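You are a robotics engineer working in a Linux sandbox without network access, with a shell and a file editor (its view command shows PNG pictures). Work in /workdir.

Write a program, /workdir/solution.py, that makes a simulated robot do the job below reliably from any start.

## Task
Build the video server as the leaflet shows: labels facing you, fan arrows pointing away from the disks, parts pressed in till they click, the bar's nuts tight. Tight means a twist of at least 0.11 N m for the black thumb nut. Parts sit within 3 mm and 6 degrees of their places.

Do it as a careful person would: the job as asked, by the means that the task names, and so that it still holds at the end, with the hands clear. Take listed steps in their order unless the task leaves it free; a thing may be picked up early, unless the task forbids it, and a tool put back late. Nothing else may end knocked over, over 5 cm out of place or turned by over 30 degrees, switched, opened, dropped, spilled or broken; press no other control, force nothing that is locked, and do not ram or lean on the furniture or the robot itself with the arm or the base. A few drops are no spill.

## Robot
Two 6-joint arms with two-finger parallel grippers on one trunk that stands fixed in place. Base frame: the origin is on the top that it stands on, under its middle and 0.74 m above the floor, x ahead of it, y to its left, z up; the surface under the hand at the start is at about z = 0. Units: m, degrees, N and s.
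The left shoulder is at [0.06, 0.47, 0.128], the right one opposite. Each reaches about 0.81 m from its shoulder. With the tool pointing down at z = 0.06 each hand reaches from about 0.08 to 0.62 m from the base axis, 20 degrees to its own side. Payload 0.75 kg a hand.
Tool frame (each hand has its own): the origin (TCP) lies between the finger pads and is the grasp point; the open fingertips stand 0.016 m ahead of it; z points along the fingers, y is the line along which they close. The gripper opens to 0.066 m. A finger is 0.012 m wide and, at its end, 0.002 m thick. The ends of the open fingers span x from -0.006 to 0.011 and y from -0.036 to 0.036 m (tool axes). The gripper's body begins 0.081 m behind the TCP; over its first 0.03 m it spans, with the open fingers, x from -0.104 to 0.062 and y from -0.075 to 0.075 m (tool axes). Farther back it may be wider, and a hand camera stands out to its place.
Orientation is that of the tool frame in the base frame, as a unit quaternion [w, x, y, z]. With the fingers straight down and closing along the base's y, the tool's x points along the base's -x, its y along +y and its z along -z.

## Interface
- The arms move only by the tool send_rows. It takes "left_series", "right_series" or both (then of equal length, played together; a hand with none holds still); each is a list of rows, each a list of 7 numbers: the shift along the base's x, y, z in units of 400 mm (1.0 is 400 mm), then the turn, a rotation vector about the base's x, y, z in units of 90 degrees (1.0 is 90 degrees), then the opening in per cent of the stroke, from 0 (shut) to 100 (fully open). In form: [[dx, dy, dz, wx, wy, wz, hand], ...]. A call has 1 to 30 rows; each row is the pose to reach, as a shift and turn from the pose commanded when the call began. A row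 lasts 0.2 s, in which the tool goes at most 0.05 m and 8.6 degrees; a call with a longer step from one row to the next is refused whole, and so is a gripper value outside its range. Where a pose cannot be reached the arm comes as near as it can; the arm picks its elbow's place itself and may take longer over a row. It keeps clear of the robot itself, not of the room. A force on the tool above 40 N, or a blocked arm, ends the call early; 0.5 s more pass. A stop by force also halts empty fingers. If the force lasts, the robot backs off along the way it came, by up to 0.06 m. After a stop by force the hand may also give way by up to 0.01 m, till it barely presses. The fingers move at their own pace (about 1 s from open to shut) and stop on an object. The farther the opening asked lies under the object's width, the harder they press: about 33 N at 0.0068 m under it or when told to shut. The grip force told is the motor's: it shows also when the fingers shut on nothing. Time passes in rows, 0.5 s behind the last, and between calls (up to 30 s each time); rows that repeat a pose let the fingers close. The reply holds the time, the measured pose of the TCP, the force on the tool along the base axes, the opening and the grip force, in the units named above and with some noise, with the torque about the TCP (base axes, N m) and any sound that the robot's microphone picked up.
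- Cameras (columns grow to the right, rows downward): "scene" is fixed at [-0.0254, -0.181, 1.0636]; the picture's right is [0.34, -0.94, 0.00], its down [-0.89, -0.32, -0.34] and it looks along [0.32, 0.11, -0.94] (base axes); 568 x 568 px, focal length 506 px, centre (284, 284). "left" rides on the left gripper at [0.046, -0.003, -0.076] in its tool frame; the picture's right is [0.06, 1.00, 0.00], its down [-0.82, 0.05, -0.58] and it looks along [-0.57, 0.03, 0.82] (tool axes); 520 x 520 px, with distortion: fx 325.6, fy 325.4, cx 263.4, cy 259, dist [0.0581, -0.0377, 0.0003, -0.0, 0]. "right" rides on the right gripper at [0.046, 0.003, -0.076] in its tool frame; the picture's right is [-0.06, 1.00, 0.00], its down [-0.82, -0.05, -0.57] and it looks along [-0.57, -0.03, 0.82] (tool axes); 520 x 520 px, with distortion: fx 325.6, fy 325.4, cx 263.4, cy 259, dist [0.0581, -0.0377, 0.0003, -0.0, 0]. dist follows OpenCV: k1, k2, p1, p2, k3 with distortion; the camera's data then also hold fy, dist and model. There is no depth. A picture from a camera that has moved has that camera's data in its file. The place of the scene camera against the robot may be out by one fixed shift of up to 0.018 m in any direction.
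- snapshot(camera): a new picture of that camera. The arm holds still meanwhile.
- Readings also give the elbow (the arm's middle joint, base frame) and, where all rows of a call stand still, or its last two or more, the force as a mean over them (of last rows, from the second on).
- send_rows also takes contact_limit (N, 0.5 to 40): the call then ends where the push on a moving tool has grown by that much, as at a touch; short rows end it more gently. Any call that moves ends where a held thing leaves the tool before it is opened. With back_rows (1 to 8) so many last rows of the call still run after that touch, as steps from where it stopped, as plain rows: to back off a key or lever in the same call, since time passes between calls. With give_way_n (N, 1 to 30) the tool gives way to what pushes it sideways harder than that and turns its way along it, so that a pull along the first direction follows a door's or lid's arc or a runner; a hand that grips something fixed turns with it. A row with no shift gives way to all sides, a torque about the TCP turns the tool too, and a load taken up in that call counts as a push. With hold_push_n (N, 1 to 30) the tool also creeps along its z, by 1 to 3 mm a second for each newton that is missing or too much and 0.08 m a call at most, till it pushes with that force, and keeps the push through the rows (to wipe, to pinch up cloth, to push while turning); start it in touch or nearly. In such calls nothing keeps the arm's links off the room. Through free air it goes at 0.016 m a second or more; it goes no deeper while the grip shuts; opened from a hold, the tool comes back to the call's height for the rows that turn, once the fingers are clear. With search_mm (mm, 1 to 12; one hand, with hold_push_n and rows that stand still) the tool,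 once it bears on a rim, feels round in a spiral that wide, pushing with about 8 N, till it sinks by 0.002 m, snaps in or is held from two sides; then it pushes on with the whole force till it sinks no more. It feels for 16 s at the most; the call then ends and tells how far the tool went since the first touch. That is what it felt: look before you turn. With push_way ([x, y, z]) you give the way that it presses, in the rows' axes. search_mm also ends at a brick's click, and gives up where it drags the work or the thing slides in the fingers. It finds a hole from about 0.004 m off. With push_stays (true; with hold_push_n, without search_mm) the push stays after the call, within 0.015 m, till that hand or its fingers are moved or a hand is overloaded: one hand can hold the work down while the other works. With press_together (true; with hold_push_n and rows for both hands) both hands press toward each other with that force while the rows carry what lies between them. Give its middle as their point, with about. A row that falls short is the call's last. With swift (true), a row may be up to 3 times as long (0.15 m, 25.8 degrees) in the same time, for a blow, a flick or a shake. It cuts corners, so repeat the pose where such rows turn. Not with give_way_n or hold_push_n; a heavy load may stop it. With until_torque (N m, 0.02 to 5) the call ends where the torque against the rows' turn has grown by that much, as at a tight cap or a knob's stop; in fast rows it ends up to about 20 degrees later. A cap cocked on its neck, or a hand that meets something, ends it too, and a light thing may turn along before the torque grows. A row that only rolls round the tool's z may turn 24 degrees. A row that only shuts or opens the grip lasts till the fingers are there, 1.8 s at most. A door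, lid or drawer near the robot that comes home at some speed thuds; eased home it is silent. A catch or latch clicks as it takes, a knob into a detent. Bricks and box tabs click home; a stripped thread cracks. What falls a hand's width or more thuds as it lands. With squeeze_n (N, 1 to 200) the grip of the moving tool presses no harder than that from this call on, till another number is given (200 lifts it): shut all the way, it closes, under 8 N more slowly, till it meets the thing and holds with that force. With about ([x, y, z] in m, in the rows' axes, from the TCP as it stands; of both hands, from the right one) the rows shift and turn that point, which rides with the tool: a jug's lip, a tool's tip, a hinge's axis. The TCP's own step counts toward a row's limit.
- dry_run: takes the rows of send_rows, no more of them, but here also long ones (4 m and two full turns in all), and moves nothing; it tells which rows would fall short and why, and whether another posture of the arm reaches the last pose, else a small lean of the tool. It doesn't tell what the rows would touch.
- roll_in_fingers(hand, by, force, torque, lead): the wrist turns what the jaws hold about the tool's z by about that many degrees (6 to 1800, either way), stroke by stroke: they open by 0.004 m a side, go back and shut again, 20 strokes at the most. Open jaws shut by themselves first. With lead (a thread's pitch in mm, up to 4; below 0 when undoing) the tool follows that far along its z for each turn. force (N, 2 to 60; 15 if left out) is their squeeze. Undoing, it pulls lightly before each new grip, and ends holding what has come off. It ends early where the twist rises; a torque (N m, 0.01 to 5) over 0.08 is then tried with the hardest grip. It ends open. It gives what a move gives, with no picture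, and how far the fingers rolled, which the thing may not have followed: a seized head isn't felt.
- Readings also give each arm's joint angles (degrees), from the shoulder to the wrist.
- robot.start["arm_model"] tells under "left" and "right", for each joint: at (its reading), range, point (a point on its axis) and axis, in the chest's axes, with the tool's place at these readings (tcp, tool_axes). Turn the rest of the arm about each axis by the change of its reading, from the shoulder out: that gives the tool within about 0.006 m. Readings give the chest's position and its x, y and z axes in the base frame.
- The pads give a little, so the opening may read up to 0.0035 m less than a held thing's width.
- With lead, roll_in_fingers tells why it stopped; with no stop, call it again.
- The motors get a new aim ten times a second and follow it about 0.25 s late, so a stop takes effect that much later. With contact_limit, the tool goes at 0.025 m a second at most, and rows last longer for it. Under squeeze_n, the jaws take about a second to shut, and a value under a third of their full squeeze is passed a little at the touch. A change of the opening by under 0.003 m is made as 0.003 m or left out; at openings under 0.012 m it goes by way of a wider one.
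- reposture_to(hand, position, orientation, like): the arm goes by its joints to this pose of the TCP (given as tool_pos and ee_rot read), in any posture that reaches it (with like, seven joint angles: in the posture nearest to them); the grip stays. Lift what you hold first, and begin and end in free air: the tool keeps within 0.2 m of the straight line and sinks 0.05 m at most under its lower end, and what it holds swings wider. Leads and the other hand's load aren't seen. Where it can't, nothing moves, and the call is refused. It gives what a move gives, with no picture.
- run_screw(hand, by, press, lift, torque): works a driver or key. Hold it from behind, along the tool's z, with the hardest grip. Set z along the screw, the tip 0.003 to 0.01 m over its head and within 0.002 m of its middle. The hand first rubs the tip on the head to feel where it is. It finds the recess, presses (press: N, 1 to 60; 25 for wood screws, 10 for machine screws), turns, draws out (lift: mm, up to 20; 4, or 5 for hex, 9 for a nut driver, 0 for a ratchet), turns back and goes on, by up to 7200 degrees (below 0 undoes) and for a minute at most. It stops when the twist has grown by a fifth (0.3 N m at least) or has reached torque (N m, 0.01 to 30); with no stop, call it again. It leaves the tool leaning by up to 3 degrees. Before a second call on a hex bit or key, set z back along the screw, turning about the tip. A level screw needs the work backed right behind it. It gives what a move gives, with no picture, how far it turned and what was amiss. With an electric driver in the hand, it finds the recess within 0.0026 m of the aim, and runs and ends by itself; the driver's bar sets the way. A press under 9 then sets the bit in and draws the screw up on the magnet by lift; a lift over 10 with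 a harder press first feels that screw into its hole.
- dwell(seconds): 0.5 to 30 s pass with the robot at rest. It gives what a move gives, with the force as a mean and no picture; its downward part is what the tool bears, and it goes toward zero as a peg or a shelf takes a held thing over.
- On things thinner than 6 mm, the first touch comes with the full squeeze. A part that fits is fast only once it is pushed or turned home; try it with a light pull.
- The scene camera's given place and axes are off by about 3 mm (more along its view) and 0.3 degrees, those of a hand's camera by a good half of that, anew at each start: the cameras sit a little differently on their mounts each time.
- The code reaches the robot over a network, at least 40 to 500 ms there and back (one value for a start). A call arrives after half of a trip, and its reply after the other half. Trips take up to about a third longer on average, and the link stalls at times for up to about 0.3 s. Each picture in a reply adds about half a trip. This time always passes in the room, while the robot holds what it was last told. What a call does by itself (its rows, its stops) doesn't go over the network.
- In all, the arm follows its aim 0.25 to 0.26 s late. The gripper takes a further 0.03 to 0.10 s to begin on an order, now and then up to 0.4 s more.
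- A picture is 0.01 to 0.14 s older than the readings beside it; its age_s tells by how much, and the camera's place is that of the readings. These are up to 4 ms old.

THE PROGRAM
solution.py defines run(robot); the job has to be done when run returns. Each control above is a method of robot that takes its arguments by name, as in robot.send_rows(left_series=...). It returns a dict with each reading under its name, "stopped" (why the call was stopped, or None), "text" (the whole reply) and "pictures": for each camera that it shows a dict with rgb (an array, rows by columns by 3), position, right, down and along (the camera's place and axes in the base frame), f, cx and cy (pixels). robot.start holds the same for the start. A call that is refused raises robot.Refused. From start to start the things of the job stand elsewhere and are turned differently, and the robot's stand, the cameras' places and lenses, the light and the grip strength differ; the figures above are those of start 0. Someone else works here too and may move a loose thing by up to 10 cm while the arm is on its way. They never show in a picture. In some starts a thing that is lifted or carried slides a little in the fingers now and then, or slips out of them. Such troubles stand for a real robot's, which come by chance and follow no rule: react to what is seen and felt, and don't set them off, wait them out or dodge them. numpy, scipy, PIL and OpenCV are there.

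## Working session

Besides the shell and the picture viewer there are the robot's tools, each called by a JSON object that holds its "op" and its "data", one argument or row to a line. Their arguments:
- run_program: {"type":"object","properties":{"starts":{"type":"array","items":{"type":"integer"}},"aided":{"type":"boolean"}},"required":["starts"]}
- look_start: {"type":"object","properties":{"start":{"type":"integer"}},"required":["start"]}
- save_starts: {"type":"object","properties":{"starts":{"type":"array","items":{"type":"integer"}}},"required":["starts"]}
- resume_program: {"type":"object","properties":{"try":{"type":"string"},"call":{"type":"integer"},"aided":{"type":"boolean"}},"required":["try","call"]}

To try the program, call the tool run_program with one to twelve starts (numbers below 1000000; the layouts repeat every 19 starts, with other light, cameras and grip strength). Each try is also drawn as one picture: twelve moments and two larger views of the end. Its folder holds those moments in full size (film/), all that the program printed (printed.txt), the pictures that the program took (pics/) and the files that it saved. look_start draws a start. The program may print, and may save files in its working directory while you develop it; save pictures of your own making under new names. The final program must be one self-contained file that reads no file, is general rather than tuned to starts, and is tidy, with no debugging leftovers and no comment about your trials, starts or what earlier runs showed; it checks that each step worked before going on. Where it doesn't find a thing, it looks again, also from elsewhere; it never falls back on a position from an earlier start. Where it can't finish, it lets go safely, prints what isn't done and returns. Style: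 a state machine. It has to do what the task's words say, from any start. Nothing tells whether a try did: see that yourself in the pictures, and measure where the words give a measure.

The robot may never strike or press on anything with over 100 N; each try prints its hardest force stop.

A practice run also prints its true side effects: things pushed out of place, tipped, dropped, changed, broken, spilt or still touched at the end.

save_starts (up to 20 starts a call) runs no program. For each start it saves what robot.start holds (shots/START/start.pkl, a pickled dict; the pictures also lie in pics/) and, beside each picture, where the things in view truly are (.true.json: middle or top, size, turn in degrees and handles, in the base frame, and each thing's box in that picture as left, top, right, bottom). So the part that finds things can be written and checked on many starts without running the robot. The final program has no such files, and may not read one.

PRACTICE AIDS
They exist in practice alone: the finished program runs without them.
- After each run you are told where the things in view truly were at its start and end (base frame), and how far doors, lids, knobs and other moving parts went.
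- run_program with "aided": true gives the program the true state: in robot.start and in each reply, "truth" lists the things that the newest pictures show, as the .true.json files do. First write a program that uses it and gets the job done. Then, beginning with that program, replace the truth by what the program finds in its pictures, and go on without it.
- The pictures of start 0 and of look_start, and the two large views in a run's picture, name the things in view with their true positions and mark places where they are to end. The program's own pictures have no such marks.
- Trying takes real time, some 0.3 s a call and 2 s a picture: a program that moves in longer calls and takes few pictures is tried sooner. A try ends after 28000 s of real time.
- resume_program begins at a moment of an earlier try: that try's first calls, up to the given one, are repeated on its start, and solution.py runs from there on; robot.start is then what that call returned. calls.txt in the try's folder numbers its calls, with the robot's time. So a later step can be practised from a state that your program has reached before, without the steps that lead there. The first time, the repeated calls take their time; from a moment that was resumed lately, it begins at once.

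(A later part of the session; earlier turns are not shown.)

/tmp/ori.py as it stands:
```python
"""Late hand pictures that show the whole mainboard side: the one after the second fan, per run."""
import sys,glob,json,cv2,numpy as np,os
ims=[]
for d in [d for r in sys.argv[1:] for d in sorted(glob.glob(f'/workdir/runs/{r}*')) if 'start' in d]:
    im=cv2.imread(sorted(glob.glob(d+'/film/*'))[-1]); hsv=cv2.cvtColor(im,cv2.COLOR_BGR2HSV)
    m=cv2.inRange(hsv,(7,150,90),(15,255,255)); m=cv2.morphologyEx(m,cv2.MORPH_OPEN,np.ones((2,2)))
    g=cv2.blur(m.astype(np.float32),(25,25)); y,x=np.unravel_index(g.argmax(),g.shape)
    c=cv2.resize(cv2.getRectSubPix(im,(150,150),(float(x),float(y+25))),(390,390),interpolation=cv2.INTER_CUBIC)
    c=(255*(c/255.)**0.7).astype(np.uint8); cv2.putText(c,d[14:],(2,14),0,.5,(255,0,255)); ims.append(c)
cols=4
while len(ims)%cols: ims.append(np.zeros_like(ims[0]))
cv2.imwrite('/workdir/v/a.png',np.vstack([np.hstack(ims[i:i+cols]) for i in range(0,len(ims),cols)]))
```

```bash
cd /workdir && cmp solution.py runs/031_solution.py && echo same && ls runs | tail -12 && python /tmp/ori.py 031 032 033; ls -la v/a.png
```

```text
same
031_start107
031_start108
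031_start109
031_start110
032_start1004
032_start2012
032_start3011
032_start4008
033_start5002
033_start6015
033_start7000
033_start7999
-rw-r--r-- 1 agent agent 2096386 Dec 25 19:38 v/a.png
```

View /workdir/v/a.png

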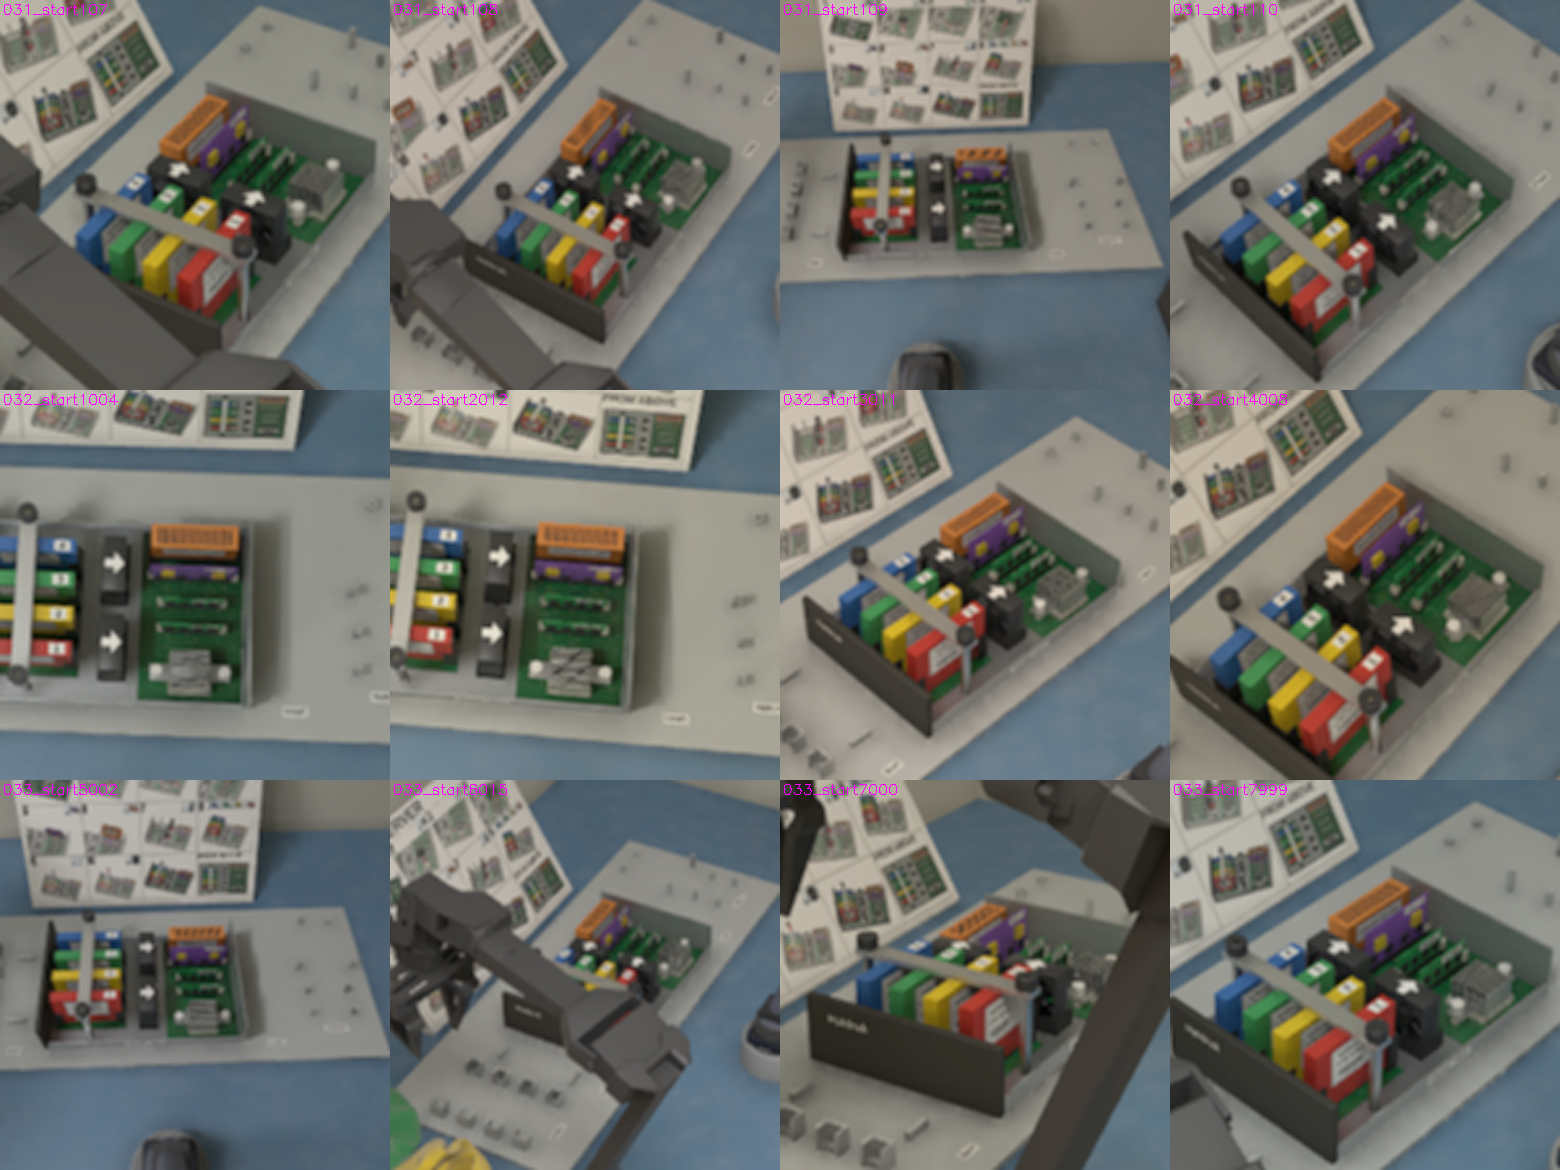

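{"op": "run_program", "data": {
  "starts": [9501,9502,9503,9504]
}}

```text
start 9501: the program ran to its end; ended at 896 s after 583 calls; force stops 0; side effects: none; picture: runs/034_start9501/film.png
truly, at the start (base frame, m): disk clamp bar middle [0.345, 0.185, 0.02], turned -90.0 degrees; heat sink middle [0.465, -0.225, 0.022], turned -90.0 degrees; red disk drive middle [0.33, 0.285, 0.046], turned -90.0 degrees; yellow disk drive middle [0.42, 0.285, 0.046], turned -90.0 degrees; green disk drive middle [0.285, 0.285, 0.046], turned -90.0 degrees; blue disk drive middle [0.375, 0.285, 0.046], turned -90.0 degrees; black thumb nut middle [0.495, 0.284, 0.014], turned 5.0 degrees; case fan middle [0.28, -0.225, 0.038], turned -90.0 degrees; push pin middle [0.456, -0.151, 0.015], turned -34.0 degrees; black thumb nut middle [0.249, 0.327, 0.014], turned -69.0 degrees; case fan middle [0.37, -0.225, 0.038], turned -90.0 degrees; memory module middle [0.28, -0.325, 0.023], turned -90.0 degrees; memory module middle [0.322, -0.325, 0.023], turned -90.0 degrees; camera power card middle [0.367, -0.33, 0.034], turned -90.0 degrees; power module middle [0.401, -0.384, 0.021], turned -89.0 degrees; video server chassis middle [0.335, -0.017, 0.058], turned -90.0 degrees
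truly, at the end (base frame, m): disk clamp bar middle [0.345, 0.185, 0.02], turned -90.0 degrees; heat sink middle [0.271, -0.11, 0.034], turned -90.0 degrees; red disk drive middle [0.33, 0.285, 0.047], turned -90.0 degrees; yellow disk drive middle [0.42, 0.285, 0.047], turned -90.0 degrees; green disk drive middle [0.285, 0.285, 0.046], turned -90.0 degrees; blue disk drive middle [0.375, 0.285, 0.047], turned -90.0 degrees; black thumb nut middle [0.495, 0.284, 0.015], turned 5.0 degrees; case fan middle [0.293, -0.026, 0.045], turned -90.0 degrees; push pin middle [0.271, -0.146, 0.03], turned 54.0 degrees; black thumb nut middle [0.249, 0.327, 0.014], turned -69.0 degrees; case fan middle [0.377, -0.026, 0.046], turned -90.0 degrees; push pin middle [0.271, -0.074, 0.03], turned 129.0 degrees; memory module middle [0.347, -0.11, 0.033], turned -90.0 degrees; memory module middle [0.319, -0.11, 0.034], turned -90.0 degrees; camera power card middle [0.377, -0.11, 0.045], turned -90.0 degrees; power module middle [0.412, -0.11, 0.041], turned -90.0 degrees
The heat sink is in.
The push pin is in.
The push pin is in.
The memory module is in.
The memory module is in.
The camera power card is in.
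The power module is in.
The case fan is in.
The case fan is in.
The red disk was not found.
Not done: the red disk.
Not done: the yellow disk.
Not done: the green disk.
Not done: the blue disk.
Not done: the disk clamp bar.
Not done: the thumb nut.
Not done: the thumb nut.

start 9502: the program ran to its end; ended at 1325 s after 846 calls; force stops 0; side effects: none; picture: runs/034_start9502/film.png
truly, at the start (base frame, m): disk clamp bar middle [0.345, 0.235, 0.02], turned -90.0 degrees; heat sink middle [0.465, -0.175, 0.023], turned -90.0 degrees; red disk drive middle [0.33, 0.335, 0.047], turned -90.0 degrees; yellow disk drive middle [0.42, 0.335, 0.047], turned -90.0 degrees; green disk drive middle [0.285, 0.335, 0.046], turned -90.0 degrees; blue disk drive middle [0.375, 0.335, 0.047], turned -90.0 degrees; black thumb nut middle [0.468, 0.348, 0.015], turned 12.0 degrees; push pin middle [0.571, -0.248, 0.007], turned 64.0 degrees; black thumb nut middle [0.472, 0.175, 0.015], turned -26.0 degrees; case fan middle [0.211, -0.335, 0.021], turned -179.0 degrees; memory module middle [0.28, -0.275, 0.023], turned -90.0 degrees; memory module middle [0.322, -0.275, 0.023], turned -90.0 degrees; camera power card middle [0.367, -0.28, 0.034], turned -90.0 degrees; power module middle [0.421, -0.405, 0.013], turned 66.0 degrees; video server chassis middle [0.335, 0.033, 0.058], turned -90.0 degrees; video server kit board middle [0.355, 0.03, 0.017], turned -90.0 degrees
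truly, at the end (base frame, m): disk clamp bar middle [0.334, 0.115, 0.096], turned -90.0 degrees; heat sink middle [0.27, -0.06, 0.034], turned -90.0 degrees; red disk drive middle [0.28, 0.114, 0.055], turned -90.0 degrees; yellow disk drive middle [0.316, 0.114, 0.055], turned -90.0 degrees; green disk drive middle [0.352, 0.114, 0.055], turned -90.0 degrees; blue disk drive middle [0.388, 0.114, 0.055], turned -90.0 degrees; black thumb nut middle [0.418, 0.114, 0.105], turned 85.0 degrees; case fan middle [0.376, 0.024, 0.045], turned -90.0 degrees; push pin middle [0.271, -0.096, 0.03], turned 49.0 degrees; case fan middle [0.292, 0.024, 0.045], turned -90.0 degrees; push pin middle [0.27, -0.024, 0.031], turned 130.0 degrees; memory module middle [0.346, -0.06, 0.033], turned -90.0 degrees; memory module middle [0.318, -0.06, 0.034], turned -90.0 degrees; camera power card middle [0.376, -0.06, 0.044], turned -90.0 degrees; power module middle [0.411, -0.06, 0.04], turned -90.0 degrees; yellow cloth middle [0.337, 0.497, 0.019], its own corners [[0.226, 0.512, 0.005], [0.267, 0.485, 0.001], [0.4, 0.439, 0.001], [0.393, 0.596, 0.002]], 23% lying open
The heat sink is in.
The push pin is in.
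The push pin is in.
The memory module is in.
The memory module is in.
The camera power card is in.
Trouble in carry: the arm was stopped: stopped in row 22 (right hand): the held thing left the tool; the commanded pose is now the measured one
Trouble in carry: the arm was stopped: stopped in row 8 (right hand): the held thing left the tool; the commanded pose is now the measured one
The power module is in.
The case fan is in.
The case fan is in.
The red disk is in.
The yellow disk is in.
The green disk is in.
The blue disk is in.
The disk clamp bar is in.
The thumb nut is in.
The thumb nut is in.

start 9503: the program ran to its end; ended at 1588 s after 978 calls; force stops 0; side effects: none; picture: runs/034_start9503/film.png
truly, at the start (base frame, m): disk clamp bar middle [0.345, 0.235, 0.02], turned -90.0 degrees; heat sink middle [0.465, -0.175, 0.022], turned -90.0 degrees; red disk drive middle [0.33, 0.335, 0.046], turned -90.0 degrees; yellow disk drive middle [0.42, 0.335, 0.046], turned -90.0 degrees; green disk drive middle [0.285, 0.335, 0.046], turned -90.0 degrees; blue disk drive middle [0.375, 0.335, 0.046], turned -90.0 degrees; black thumb nut middle [0.104, 0.32, 0.006], turned -134.0 degrees; case fan middle [0.62, -0.25, 0.013], turned -9.0 degrees; push pin middle [0.462, 0.044, 0.015], turned -45.0 degrees; black thumb nut middle [0.467, 0.206, 0.014], turned 85.0 degrees; case fan middle [0.37, -0.175, 0.038], turned -90.0 degrees; memory module middle [0.28, -0.275, 0.023], turned -90.0 degrees; memory module middle [0.322, -0.275, 0.023], turned -90.0 degrees; camera power card middle [0.367, -0.28, 0.034], turned -90.0 degrees; power module middle [0.421, -0.393, 0.017], turned -47.0 degrees; video server chassis middle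 [0.335, 0.033, 0.058], turned -90.0 degrees
truly, at the end (base frame, m): disk clamp bar middle [0.334, 0.114, 0.096], turned -90.0 degrees; heat sink middle [0.271, -0.06, 0.034], turned -89.0 degrees; red disk drive middle [0.281, 0.114, 0.055], turned -90.0 degrees; yellow disk drive middle [0.317, 0.114, 0.055], turned -90.0 degrees; green disk drive middle [0.353, 0.114, 0.055], turned -90.0 degrees; blue disk drive middle [0.389, 0.114, 0.055], turned -90.0 degrees; black thumb nut middle [0.419, 0.114, 0.105], turned 7.0 degrees; case fan middle [0.293, 0.024, 0.045], turned -91.0 degrees; push pin middle [0.271, -0.096, 0.03], turned -74.0 degrees; black thumb nut middle [0.251, 0.114, 0.105], turned 126.0 degrees; case fan middle [0.377, 0.024, 0.045], turned -90.0 degrees; push pin middle [0.271, -0.024, 0.03], turned 98.0 degrees; memory module middle [0.348, -0.06, 0.033], turned -90.0 degrees; memory module middle [0.319, -0.06, 0.033], turned -90.0 degrees; camera power card middle [0.377, -0.06, 0.044], turned -90.0 degrees; power module middle [0.412, -0.06, 0.04], turned -90.0 degrees
The heat sink is in.
The push pin is in.
The push pin is in.
The memory module is in.
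Trouble in insert: the memory module does not go in
Trouble in check: the memory module has not clicked
The memory module is in.
The camera power card is in.
The power module is in.
The case fan is in.
The case fan is in.
The red disk is in.
The yellow disk is in.
The green disk is in.
The blue disk is in.
The disk clamp bar is in.
The thumb nut is in.
The thumb nut is in.

start 9504: the program ran to its end; ended at 990 s after 734 calls; force stops 0; side effects: none; picture: runs/034_start9504/film.png
truly, at the start (base frame, m): disk clamp bar middle [0.345, 0.235, 0.02], turned -90.0 degrees; heat sink middle [0.465, -0.175, 0.022], turned -90.0 degrees; red disk drive middle [0.33, 0.335, 0.046], turned -90.0 degrees; yellow disk drive middle [0.419, 0.335, 0.047], turned -90.0 degrees; green disk drive middle [0.285, 0.335, 0.046], turned -90.0 degrees; blue disk drive middle [0.375, 0.335, 0.047], turned -90.0 degrees; black thumb nut middle [0.584, 0.301, 0.006], turned 130.0 degrees; case fan middle [0.534, -0.224, 0.018], turned 0.0 degrees; push pin middle [0.222, -0.325, 0.015], turned -25.0 degrees; black thumb nut middle [0.467, 0.089, 0.014], turned 132.0 degrees; case fan middle [0.37, -0.175, 0.038], turned -90.0 degrees; push pin middle [0.427, -0.333, 0.015], turned -51.0 degrees; memory module middle [0.28, -0.275, 0.023], turned -90.0 degrees; memory module middle [0.322, -0.275, 0.023], turned -90.0 degrees; camera power card middle [0.367, -0.28, 0.034], turned -90.0 degrees; power module middle [0.243, -0.418, 0.013], turned -151.0 degrees
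truly, at the end (base frame, m): disk clamp bar middle [0.344, 0.235, 0.02], turned -90.0 degrees; heat sink middle [0.252, -0.061, 0.034], turned -95.0 degrees; red disk drive middle [0.329, 0.335, 0.046], turned -90.0 degrees; yellow disk drive middle [0.418, 0.335, 0.046], turned -90.0 degrees; green disk drive middle [0.284, 0.335, 0.046], turned -90.0 degrees; blue disk drive middle [0.374, 0.335, 0.046], turned -90.0 degrees; black thumb nut middle [0.584, 0.301, 0.006], turned 130.0 degrees; case fan middle [0.534, -0.224, 0.017], turned 0.0 degrees; push pin middle [0.249, -0.097, 0.03], turned 5.0 degrees; black thumb nut middle [0.467, 0.089, 0.014], turned 132.0 degrees; case fan middle [0.37, -0.175, 0.038], turned -90.0 degrees; push pin middle [0.255, -0.025, 0.03], turned 127.0 degrees; memory module middle [0.328, -0.067, 0.033], turned -95.0 degrees; memory module middle [0.3, -0.065, 0.033], turned -95.0 degrees; camera power card middle [0.358, -0.07, 0.044], turned -95.0 degrees; power module middle [0.393, -0.073, 0.04], turned 86.0 degrees
The heat sink is in.
The push pin is in.
The push pin is in.
The memory module is in.
The memory module is in.
The camera power card is in.
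Trouble in carry: the arm was stopped: stopped in row 28 (left hand): the held thing left the tool; the commanded pose is now the measured one
Trouble in plan: the power module keeps needing a new plan
Trouble in check: the power module has not clicked
Trouble in insert: the power module does not go in
Trouble in check: the power module has not clicked
Trouble in insert: the power module does not go in
Trouble in check: the power module has not clicked
Trouble in insert: the power module does not go in
Trouble in check: the power module has not clicked
Trouble in check: the power module has not clicked
Not done: the power module.
Not done: the case fan.
Not done: the case fan.
Not done: the red disk.
Not done: the yellow disk.
Not done: the green disk.
Not done: the blue disk.
Not done: the disk clamp bar.
Not done: the thumb nut.
Not done: the thumb nut.
```

```bash
cd /workdir && ls src dev && wc -l src/* && ls runs/034_start9501 runs/034_start9501/pics | head -100 && tail -30 runs/034_start9501/calls.txt
```

```text
dev:
__pycache__
build.py
cal4.py
calmodel.py
cases.py
devjob.py
dry.pkl
fake.py
fake_run.py
final.py
find_test.py
fingerfit.py
fiterr.py
gauge.pkl
geo.py
grip.pkl
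grip.py
harness.py
kin.py
lag.pkl
lagdata.py
lagfit.py
lib.py
loads
loadset.py
loc.py
models.tmpl
models_fit.tmpl
plan_test.py
poses.pkl
rec.py
refine.py
replay.py
sfm.py
show.py
startposes.pkl
surveys.py
t_bias.py
t_dry.py
t_dry2.py
t_find.py
t_job.py
t_lag.py
t_noise.py
t_noise2.py
t_nut.py
t_phys1.py
t_phys2.py
t_survey.py
t_x.py
views.py

src:
a_math.py
b_solids.py
c_models.py
d_vision.py
e_kinematics.py
f_relief.py
g_arm.py
h_kinds.py
i_finding.py
j_planning.py
k_job.py
    86 src/a_math.py
    95 src/b_solids.py
   194 src/c_models.py
   310 src/d_vision.py
   119 src/e_kinematics.py
   115 src/f_relief.py
   509 src/g_arm.py
   191 src/h_kinds.py
   369 src/i_finding.py
   145 src/j_planning.py
   420 src/k_job.py
  2553 total
runs/034_start9501:
calls.txt
film
film.png
pics
printed.txt
solution.py

runs/034_start9501/pics:
000_left.json
000_left.png
000_right.json
000_right.png
000_scene.json
000_scene.png
006_right.json
006_right.png
008_right.json
008_right.png
010_right.json
010_right.png
013_right.json
013_right.png
015_right.json
015_right.png
017_right.json
017_right.png
020_right.json
020_right.png
022_right.json
022_right.png
024_right.json
024_right.png
027_right.json
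027_right.png
031_left.json
031_left.png
033_left.json
033_left.png
035_left.json
035_left.png
038_left.json
038_left.png
040_left.json
040_left.png
042_left.json
042_left.png
045_left.json
045_left.png
049_right.json
049_right.png
058_right.json
058_right.png
066_right.json
066_right.png
068_right.json
068_right.png
080_right.json
080_right.png
087_right.json
087_right.png
089_right.json
089_right.png
104_right.json
104_right.png
125_right.json
125_right.png
138_right.json
138_right.png
154_right.json
154_right.png
158_right.json
158_right.png
172_right.json
172_right.png
179_right.json
179_right.png
196_right.json
196_right.png
213_right.json
213_right.png
215_right.json
215_right.png
223_right.json
223_right.png
244_right.json
244_right.png
246_right.json
246_right.png
249_right.json
249_right.png
256_right.json
256_right.png
271_right.json
271_right.png
273_right.json
273_right.png
276_right.json
276_right.png
287_right.json
554 838.8 s send_rows
555 842.0 s send_rows
556 842.1 s snapshot
557 845.6 s send_rows
558 848.2 s send_rows
559 848.3 s snapshot
560 851.2 s send_rows
561 854.8 s send_rows
562 854.9 s snapshot
563 857.5 s send_rows
564 857.5 s snapshot
565 861.9 s send_rows
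566 862.0 s snapshot
567 866.6 s send_rows
568 866.7 s snapshot
569 870.3 s send_rows
570 870.4 s snapshot
571 873.5 s send_rows
572 873.6 s snapshot
573 877.9 s send_rows
574 881.5 s send_rows
575 881.6 s snapshot
576 885.7 s send_rows
577 885.8 s snapshot
578 890.0 s send_rows
579 890.0 s snapshot
580 891.3 s send_rows
581 892.1 s send_rows
582 893.5 s send_rows
583 895.7 s send_rows
```

View /workdir/runs/034_start9501/film.png

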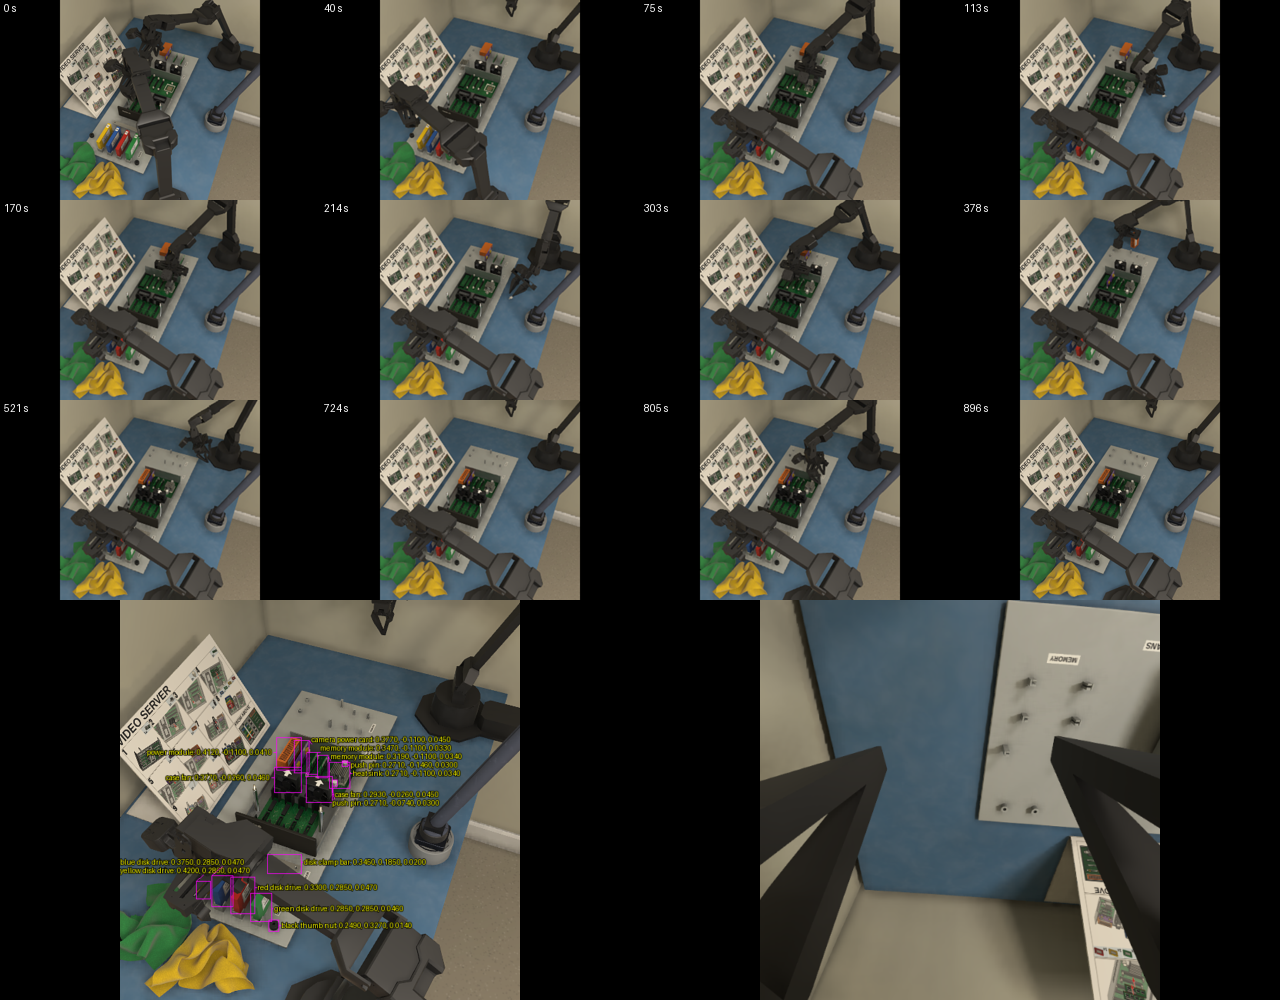

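View /workdir/runs/034_start9504/film.png

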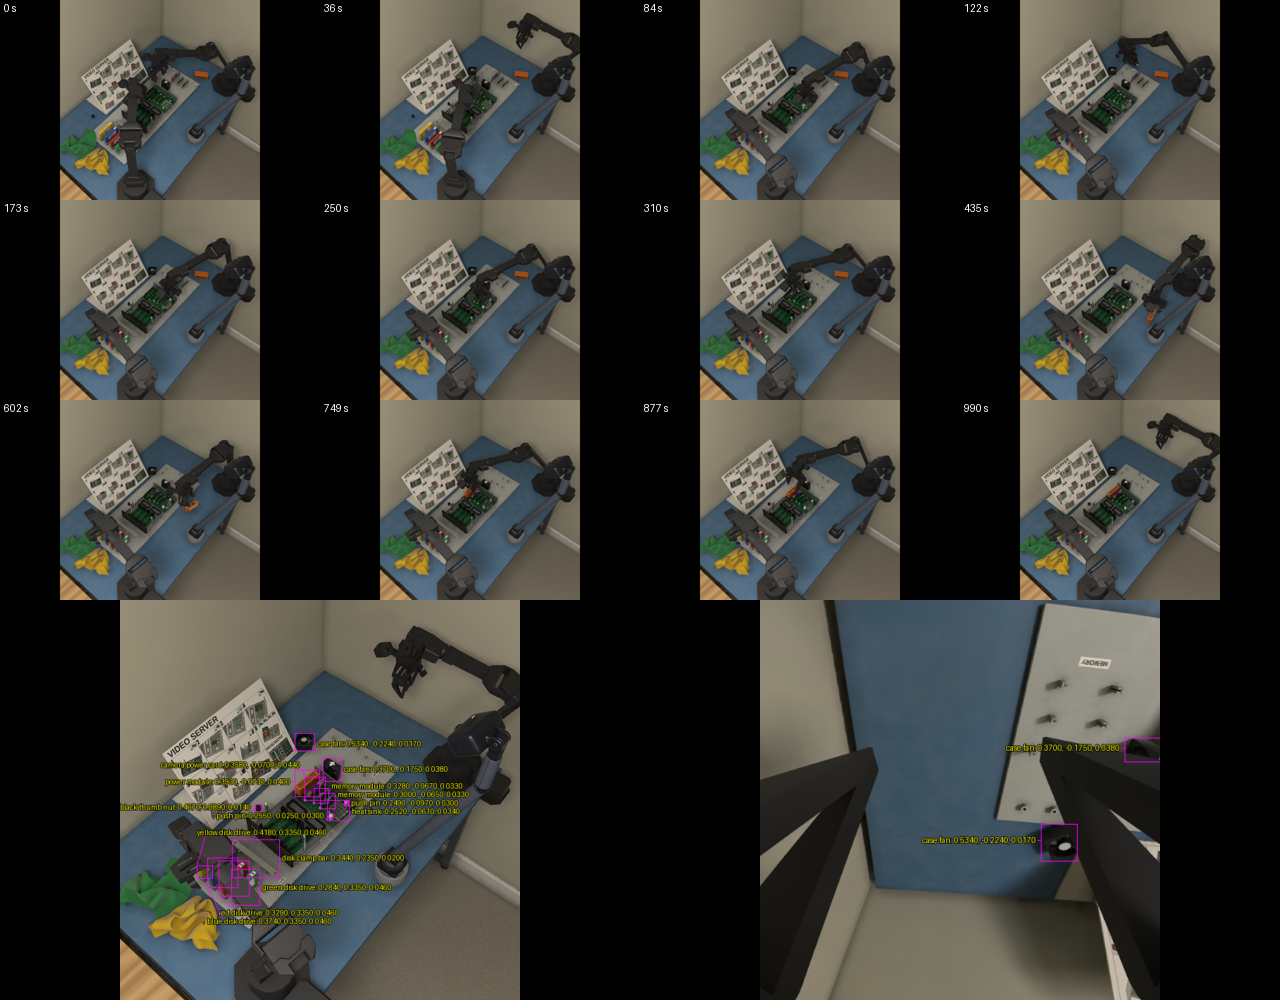

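```bash
cd /workdir && cat src/k_job.py
```

```text
# ----------------------------------------------------------------------------
# The job, as a state machine
# ----------------------------------------------------------------------------

SURVEY = {"right": ((130, -120), (130, 30), (-200, -30), (-200, -250), (-60, -290), (-50, -420), (120, -420),
                    (260, -330), (90, -260)),
          "left": ((130, 120), (260, 280), (130, 330), (20, 290), (-110, 330), (-200, 200))}

# Where a part that bears on a rim is tried next: along the pads, in which it may have slid, and across them.
PROBES = 1.1 * np.array(sorted(((along, across) for along in range(-4, 5) for across in (0, -1, 1)
                                if abs(along) < 3 or not across), key=lambda probe: norm(probe * np.array([1, 1.2]))))


class Job:
    """Each state is a method that returns the next state. Trouble leads to recover."""

    PATIENCE, STAMINA = 9, 1500

    def __init__(self, robot):
        self.world, self.troubles = World(), (Trouble, robot.Refused, ValueError)
        self.arms = [Arm(robot, side, self.world) for side in SURVEY]
        self.finder, self.steps = Finder(self.world), list(STEPS)
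        self.arm, self.part, self.transfer, self.place = self.arms[0], None, None, None
        self.unsurveyed, self.survey_views = list(self.arms), []
        self.setbacks, self.plans, self.looks, self.intent = 0, 0, [], np.eye(4)
        self.unwound, self.strokes, self.firm = None, 0, 0

    def run(self):
        state, turns = self.survey, 0
        while state:
            turns += 1
            try:
                state = state() if turns < self.STAMINA else self.give_up()
            except self.troubles as trouble:
                print(f"Trouble in {state.__name__}: {trouble}")
                self.setbacks += 1
                state = self.recover if self.setbacks <= self.PATIENCE else self.give_up

    # Helpers

    def use(self, arm):
        """Makes an arm the working one, with the other out of its way."""
        if arm is not self.arm or not self.survey_views:
            self.arm = self.arms[arm is self.arms[0]]
            self.arm.park()
        self.arm = arm
        return arm

    def nearest_arms(self, point):
        return sorted(self.arms, key=lambda arm: norm(apply(arm.calibration.base, arm.chain.shoulder) - point)
                      - 70 * (arm is self.arm))

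    def look_at(self, point, distance, arms=None, carrier=None, **wishes):
        """A picture of a point, by the nearest arm that can take it."""
        for arm in arms or self.nearest_arms(point):
            for farther in (0, 40, 90):
                posture = arm.vantage(np.array(point, float), distance + farther, **wishes)
                if posture is not None:
                    self.use(arm).travel(posture)
                    return arm.look(carrier)

    def seat(self):
        """The seat of the step at hand. A nut is put on aslant where the arm is at full stretch."""
        kind, seat = self.steps[0]
        seat = self.world.chassis.pose @ seat
        if kind is THUMB_NUT:
            arm = self.nearest_arms(seat[:3, 3])[0]
            way = (seat[:3, 3] - apply(arm.calibration.base, arm.chain.shoulder)) * [1, 1, 0]
            seat = placed(turn(np.interp(norm(way), (520, 560), (0, 10)) * np.cross(unit(way), Z)) @ seat, seat[:3, 3])
        return seat

    def tool_at(self, height):
        """The hand's pose with its load this high over the target."""
        return shift(z=height) @ self.target() @ inv(self.part.in_hand)

    def target(self):
        return self.holder().pose @ self.place if self.holder() else self.place

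    def holder(self):
        return {"seat": self.world.chassis, "rack": self.world.tray}.get(self.transfer.role)

    def height(self):
        """How high the load is over the target."""
        return (self.arm.pose @ self.part.in_hand)[2, 3] - self.target()[2, 3]

    def grasp_pose(self):
        """The hand's pose round the part. Beside its own base the hand swerves, and the pads will turn the part."""
        arm, opening = self.transfer.arm, self.transfer.openings[0]
        tools = np.array([self.part.pose @ self.transfer.grip @ rx(angle) for angle in (0, 6, -6, 12, -12)])
        q, fits = arm.joints(tools), self.world.relief(self.part).admits(tools, opening, BARE)
        room = np.minimum(base_clearance(arm.chain, q, opening), 10)
        return tools[np.where(fits & (arm.slack(q) > 0) | (room[0] == 10), room, -99).argmax()]

    def descend(self, heights, allowance):
        """Lowers the load step by step. Returns whether it has kept up."""
        for height in heights:
            self.arm.slide(self.tool_at(height), free=False)
            if self.height() > height + allowance:
                return False
        return True

    def probe_rim(self, entry, end):
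        """Lowers the load gently into deep guides. While it bears on their rim, it is tried a little aside."""
        arm, part, in_hand = self.arm, self.part, self.part.in_hand
        across = unit(arm.pose[:3, 1] * [1, 1, 0])
        for probe in PROBES[:None if part.failures else 7] @ [np.cross(across, Z), across] @ arm.pose[:3, :3]:
            part.in_hand = shift(*probe) @ in_hand
            arm.settle_at(self.tool_at(entry + 2.5))
            if self.descend(entry - np.array([1.5, 3.7, 6]), 1.8 + 0.6 * min(part.failures, 3)):
                self.descend(np.linspace(entry - 6, end - 1.5, 2 + int((entry - end - 4.5) / 10))[1:], 5)
                if arm.clicked or self.height() < end + 5:
                    return True
            arm.slide(self.tool_at(entry + 5), free=False)
        part.in_hand = in_hand
        return False

    def feel_rim(self, entry, end):
        """Sets the load in a shallow seat. Unless it is clearly in, the robot feels for the way."""
        arm = self.arm
        arm.settle_at(self.tool_at(entry + 2.5))
        if self.descend([end - 2], 3.2) or arm.clicked:
            return True
        found = "sank" in arm.push(8, search_mm=4) or arm.clicked or self.height() < (entry + end) / 2
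        if found or self.caught():
            self.part.in_hand = inv(arm.pose) @ shift(z=self.height()) @ self.target()
            return True
        return False

    def caught(self):
        """Whether the load stays down under a light pull, as a nut does that has met its thread."""
        height = self.height()
        self.arm.relax()
        self.arm.slide(shift(z=6) @ self.arm.pose, free=False)
        return self.part.kind is THUMB_NUT and self.height() < height + 3

    def nut_grip(self):
        """The hand's pose round a nut on its stud, wound back for a stroke. A firm nut is taken off centre."""
        twist, aside = (-30, 2.5) if self.firm else (-WIND, 0.5)
        return placed(self.unwound @ rz(twist), self.seat()[:3, 3] + 5.2 * Z) @ shift(-aside, 0, -10), twist

    def lose_load(self):
        self.part.pose = self.arm.pose @ self.part.in_hand
        self.arm.let_go()
        self.finder.forget(self.part)

    def look_at_load(self):
        """Checks the load and its target. Returns whether the plan still holds."""
        arm, part, before = self.arm, self.part, self.part.in_hand
        arm.find_load(arm.look(self.holder()))
        if arm.dropped() or (arm.held_width < 2 and part.share < 0.25):
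            self.lose_load()
            raise Trouble(f"the {part.kind.name} is not in the hand")
        gap, angle = gap_between(before, part.in_hand)
        return gap < 4 and angle < 6 and self.transfer.role in self.first_stops()

    def first_stops(self):
        """Where the part may go next. It is put down to be taken anew if it keeps
        failing, or if its marks have not been made out."""
        part = self.part
        if self.arm.load and part.kind.ups and self.arm.misses > 1:
            return ["spot"]
        return ["spot", "rack"] + ["seat"] * (len(part.likely_poses()) == 1)

    # States that find things

    def survey(self):
        """Each arm finds the kit and looks over its side of the table."""
        while self.unsurveyed:
            arm = self.use(self.unsurveyed[0])
            views = [arm.find_kit(), *(self.look_at((x, y, 10), 290, [arm]) for x, y in SURVEY[arm.side])]
            views = [view for view in views if view]
            arm.find_fingers(views)
            for view in views:
                view.riders = arm.riders()
                arm.register(view)
            self.survey_views += views
            self.unsurveyed.pop(0)
        find_leaflet(self.world, self.survey_views)
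        self.world.unsurveyed = []
        self.finder.search(self.survey_views)
        return self.choose

    def choose(self):
        """Takes up the next step, once everything has been found."""
        if not self.steps:
            return self.finish
        kind, seat = self.steps[0][0], self.seat()
        parts = self.world.loose(kind)
        if self.finder.missing() and self.finder.fruitless < (8 if parts else 84):
            return self.search
        if not parts:
            print(f"The {kind.name} was not found.")
            return self.give_up
        if self.part not in parts:
            self.part = min(parts, key=lambda part: (part.carrier is not self.world.chassis, part.failures,
                                                     norm(part.pose[:3, 3] - seat[:3, 3])))
            self.plans, self.looks = 0, []
        doubtful = len(self.part.likely_poses()) > 1 or (self.part.failures and not self.looks)
        if doubtful and len(self.looks) < 3:
            return self.examine
        return self.return_to_nut if kind is THUMB_NUT and self.part.carrier else self.plan

    def search(self):
        point, distance = self.finder.next_place(self.arms)
        view = self.look_at(point + 10 * Z, distance)
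        self.finder.search([view] if view else [])
        return self.choose

    def examine(self):
        """Looks at the part from close by, from a side on which its marks may be."""
        part = self.part
        faces = np.array([pose[:3, :3] @ mark.outward() for pose in part.likely_poses()
                          for mark in part.shape.marks[:1]]).reshape(-1, 3)
        earlier = np.reshape(self.looks, (-1, 3))

        def dislike(ways):
            return 200 * (ways @ earlier.T > 0.9).sum(1) - 350 * np.clip(-ways @ faces.T - 0.3, 0, 0.4).sum(1)

        view = self.look_at(part.pose[:3, 3] + 8 * Z, 170, None, part.carrier, slants=(15, 30, 45, 60), dislike=dislike)
        if not view:
            raise Trouble(f"there is no place from which to see the {part.kind.name}")
        self.looks.append(unit(part.pose[:3, 3] - view.pose[:3, 3]))
        self.finder.revisit(view, part)
        return self.choose

    def plan(self):
        self.plans += 1
        if self.plans > 12:
            raise Trouble(f"the {self.part.kind.name} keeps needing a new plan")
        self.transfer = Planner(self.world, self.arms, self.part, self.seat(), self.first_stops()).first_transfer()
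        self.place = inv(self.holder().pose) @ self.transfer.target if self.holder() else self.transfer.target
        self.part.pose = self.transfer.start
        if self.arm.load:
            self.part.in_hand = inv(self.transfer.grip)
        return self.carry if self.arm.load else self.approach

    # States that move a part

    def approach(self):
        """Comes over the part and fits it again, as it may have been moved."""
        part, arm = self.part, self.use(self.transfer.arm)
        before, doubts, self.intent = part.pose, len(part.likely_poses()), part.pose @ self.transfer.grip
        hover = arm.over(self.grasp_pose(), 50)
        if arm.would_see(hover, part.pose[:3, 3]):
            arm.travel(hover)
            view = arm.look(part.carrier)
        else:
            view = self.look_at(part.pose[:3, 3], 150, [arm], part.carrier, near=hover)
        if view:
            self.finder.revisit(view, part)
        gap, angle = gap_between(before, part.pose)
        if part not in self.world.parts or gap > 3 or angle > 6 or len(part.likely_poses()) != doubts:
            return self.choose
        if np.abs(arm.q - hover).max() > 3:
            arm.travel(hover)
        return self.grasp

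    def grasp(self):
        """Takes the part. One that stands straight in its seat is not lifted at first, but pressed again."""
        part, arm, width = self.part, self.arm, self.transfer.width
        tool, seated = self.grasp_pose(), part.carrier is self.holder() is self.world.chassis
        arm.clicked = False
        arm.grip(self.transfer.openings[0])
        arm.settle_at(tool, 0.7)
        if gap_between(tool, arm.pose)[0] > 3:
            raise Trouble(f"the fingers did not get round the {part.kind.name}")
        arm.grip(0)
        if not width - 4.5 < arm.width < width + 1.5:
            arm.grip(self.transfer.openings[0])
            raise Trouble(f"the fingers have missed the {part.kind.name}")
        arm.take(part, self.transfer.grip)
        straight = part.pose[2, 2] > np.cos(rad(2)) and self.height() < part.kind.fitting.end + 2
        return self.press if seated and straight and part.kind.fitting.force and part.failures % 2 else self.carry

    def carry(self):
        """Takes the part to just over its target, and sees how it lies in the hand."""
        arm, self.intent = self.arm, self.tool_at(0)
        goal = self.tool_at(15 + (self.part.kind.fitting.entry if self.holder() else 0))
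        over = arm.over(goal, 0)
        arm.travel(over, [arm.way_up(20)], [(arm.line(arm.pose_at(over), goal), 90)])
        if not self.look_at_load():
            return self.plan
        return self.insert if self.holder() else self.set_down

    def set_down(self):
        self.arm.slide(self.tool_at(-1), free=False)
        return self.release

    def insert(self):
        """Takes the part past the rim of its place and down until it rests, which has to be at the right height."""
        arm, part, (entry, end, force, _) = self.arm, self.part, self.part.kind.fitting
        if self.transfer.role == "rack":
            end = force = 0
        arm.clicked = False
        if not (self.probe_rim if entry - end > 8 else self.feel_rim)(entry, end):
            raise Trouble(f"the {part.kind.name} does not go in")
        return self.screw if part.kind is THUMB_NUT else self.press if force else self.release

    def press(self):
        """Presses on the part, harder and harder until it clicks. In the end it is rocked, as it may be wedged."""
        arm, force = self.arm, self.part.kind.fitting.force
        if not arm.clicked:
            arm.press(min(force, 26))
        if not arm.clicked:
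            arm.push(min(force + 6, 30), 1.0)
        for rock in (0, 2, 4):
            if not arm.clicked and self.height() > 0.4 * self.part.kind.fitting.end - 1:
                arm.push(30, 2.4, rock)
        return self.release

    def screw(self):
        """One stroke on the nut. It is tight once three strokes in a row meet the torque."""
        arm, part, before = self.arm, self.part, self.arm.twist
        if arm.load:
            self.unwound, self.strokes, self.firm = arm.pose @ rz(-before), 0, 0
        met = arm.roll(WIND - before, *((0.2, 8) if self.firm else (0.16, 23.9)))
        self.firm = self.firm + 1 if met and arm.twist - before < 30 else int(met)
        self.strokes += 1
        if arm.load:
            arm.let_go()
            part.pose, part.carrier = self.world.chassis.pose @ self.steps[0][1], self.world.chassis
        if self.firm == 3:
            return self.release
        if self.strokes == 16:
            raise Trouble("the nut does not get tight")
        arm.grip(30)
        arm.slide(shift(z=8) @ arm.pose, free=False)
        arm.roll(self.nut_grip()[1] - arm.twist, 5)
        return self.regrip

    def return_to_nut(self):
        """A nut that is on its stud is never lifted again."""
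        arm, self.strokes, self.firm = self.use(self.transfer.arm), 0, 0
        arm.travel(arm.over(self.nut_grip()[0], 20))
        arm.grip(30)
        return self.regrip

    def regrip(self):
        arm = self.arm
        arm.look(self.world.chassis)
        arm.settle_at(self.nut_grip()[0], 1.0)
        arm.grip(0)
        if not 15 < arm.width < 24:
            raise Trouble("the fingers missed the nut")
        arm.relax(2)
        return self.screw

    def release(self):
        arm, part = self.arm, self.part
        arm.relax()
        arm.grip(self.transfer.openings[1])
        if arm.load:
            arm.let_go()
            part.pose, part.carrier, self.looks = self.target(), self.holder(), []
        arm.rise(40)
        return self.check if self.transfer.role == "seat" else self.choose

    def check(self):
        """A part counts as built in if it has clicked, or else if it is seen in its seat."""
        arm, part, kind = self.arm, self.part, self.part.kind
        arm.grip(STROKE)
        view, seat = arm.look(self.world.chassis), part.pose
        if kind.fitting.force and not arm.clicked:
            raise Trouble(f"the {kind.name} has not clicked")
        if not kind.fitting.force:
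            fit = align([view], [part], seat[:3, 3], spread(0.6, 0.6, 2, 2, 2, 1))
            gap, angle = gap_between(seat, part.pose)
            if fit.share < 0.35 or gap > 2.8 or angle > 5:
                raise Trouble(f"the {kind.name} is not in its seat")
        part.built, self.setbacks = True, 0
        self.steps.pop(0)
        print(f"The {kind.name} is in.")
        return self.choose

    # States that end things

    def recover(self):
        """Gets the hand into free air, and finds out whether it still holds its load."""
        arm = self.arm
        if self.part:
            self.part.mishaps.append((arm, self.intent))
            arm.misses += 1
        arm.relax()
        if arm.dropped():
            self.lose_load()
        if not arm.load and not arm.opening:
            arm.grip(arm.width + 10)
        arm.rise(15)
        if self.unsurveyed:
            return self.survey
        if arm.load:
            self.plans = 0
            self.look_at_load()
            return self.plan
        self.part = None
        return self.choose

    def give_up(self):
        """Puts down what is held, and says what is left."""
        for kind, _ in self.steps:
            print(f"Not done: the {kind.name}.")
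        with contextlib.suppress(*self.troubles):
            self.arm.relax()
            for _ in range(3 if self.arm.load else 0):
                self.arm.push(3)
            self.arm.grip(self.arm.width + 10)
            if self.arm.load:
                self.arm.let_go()
            self.arm.rise(40)
            self.finish()

    def finish(self):
        """Takes the hand clear of the work."""
        self.arm.park()


def run(robot):
    Job(robot).run()
```

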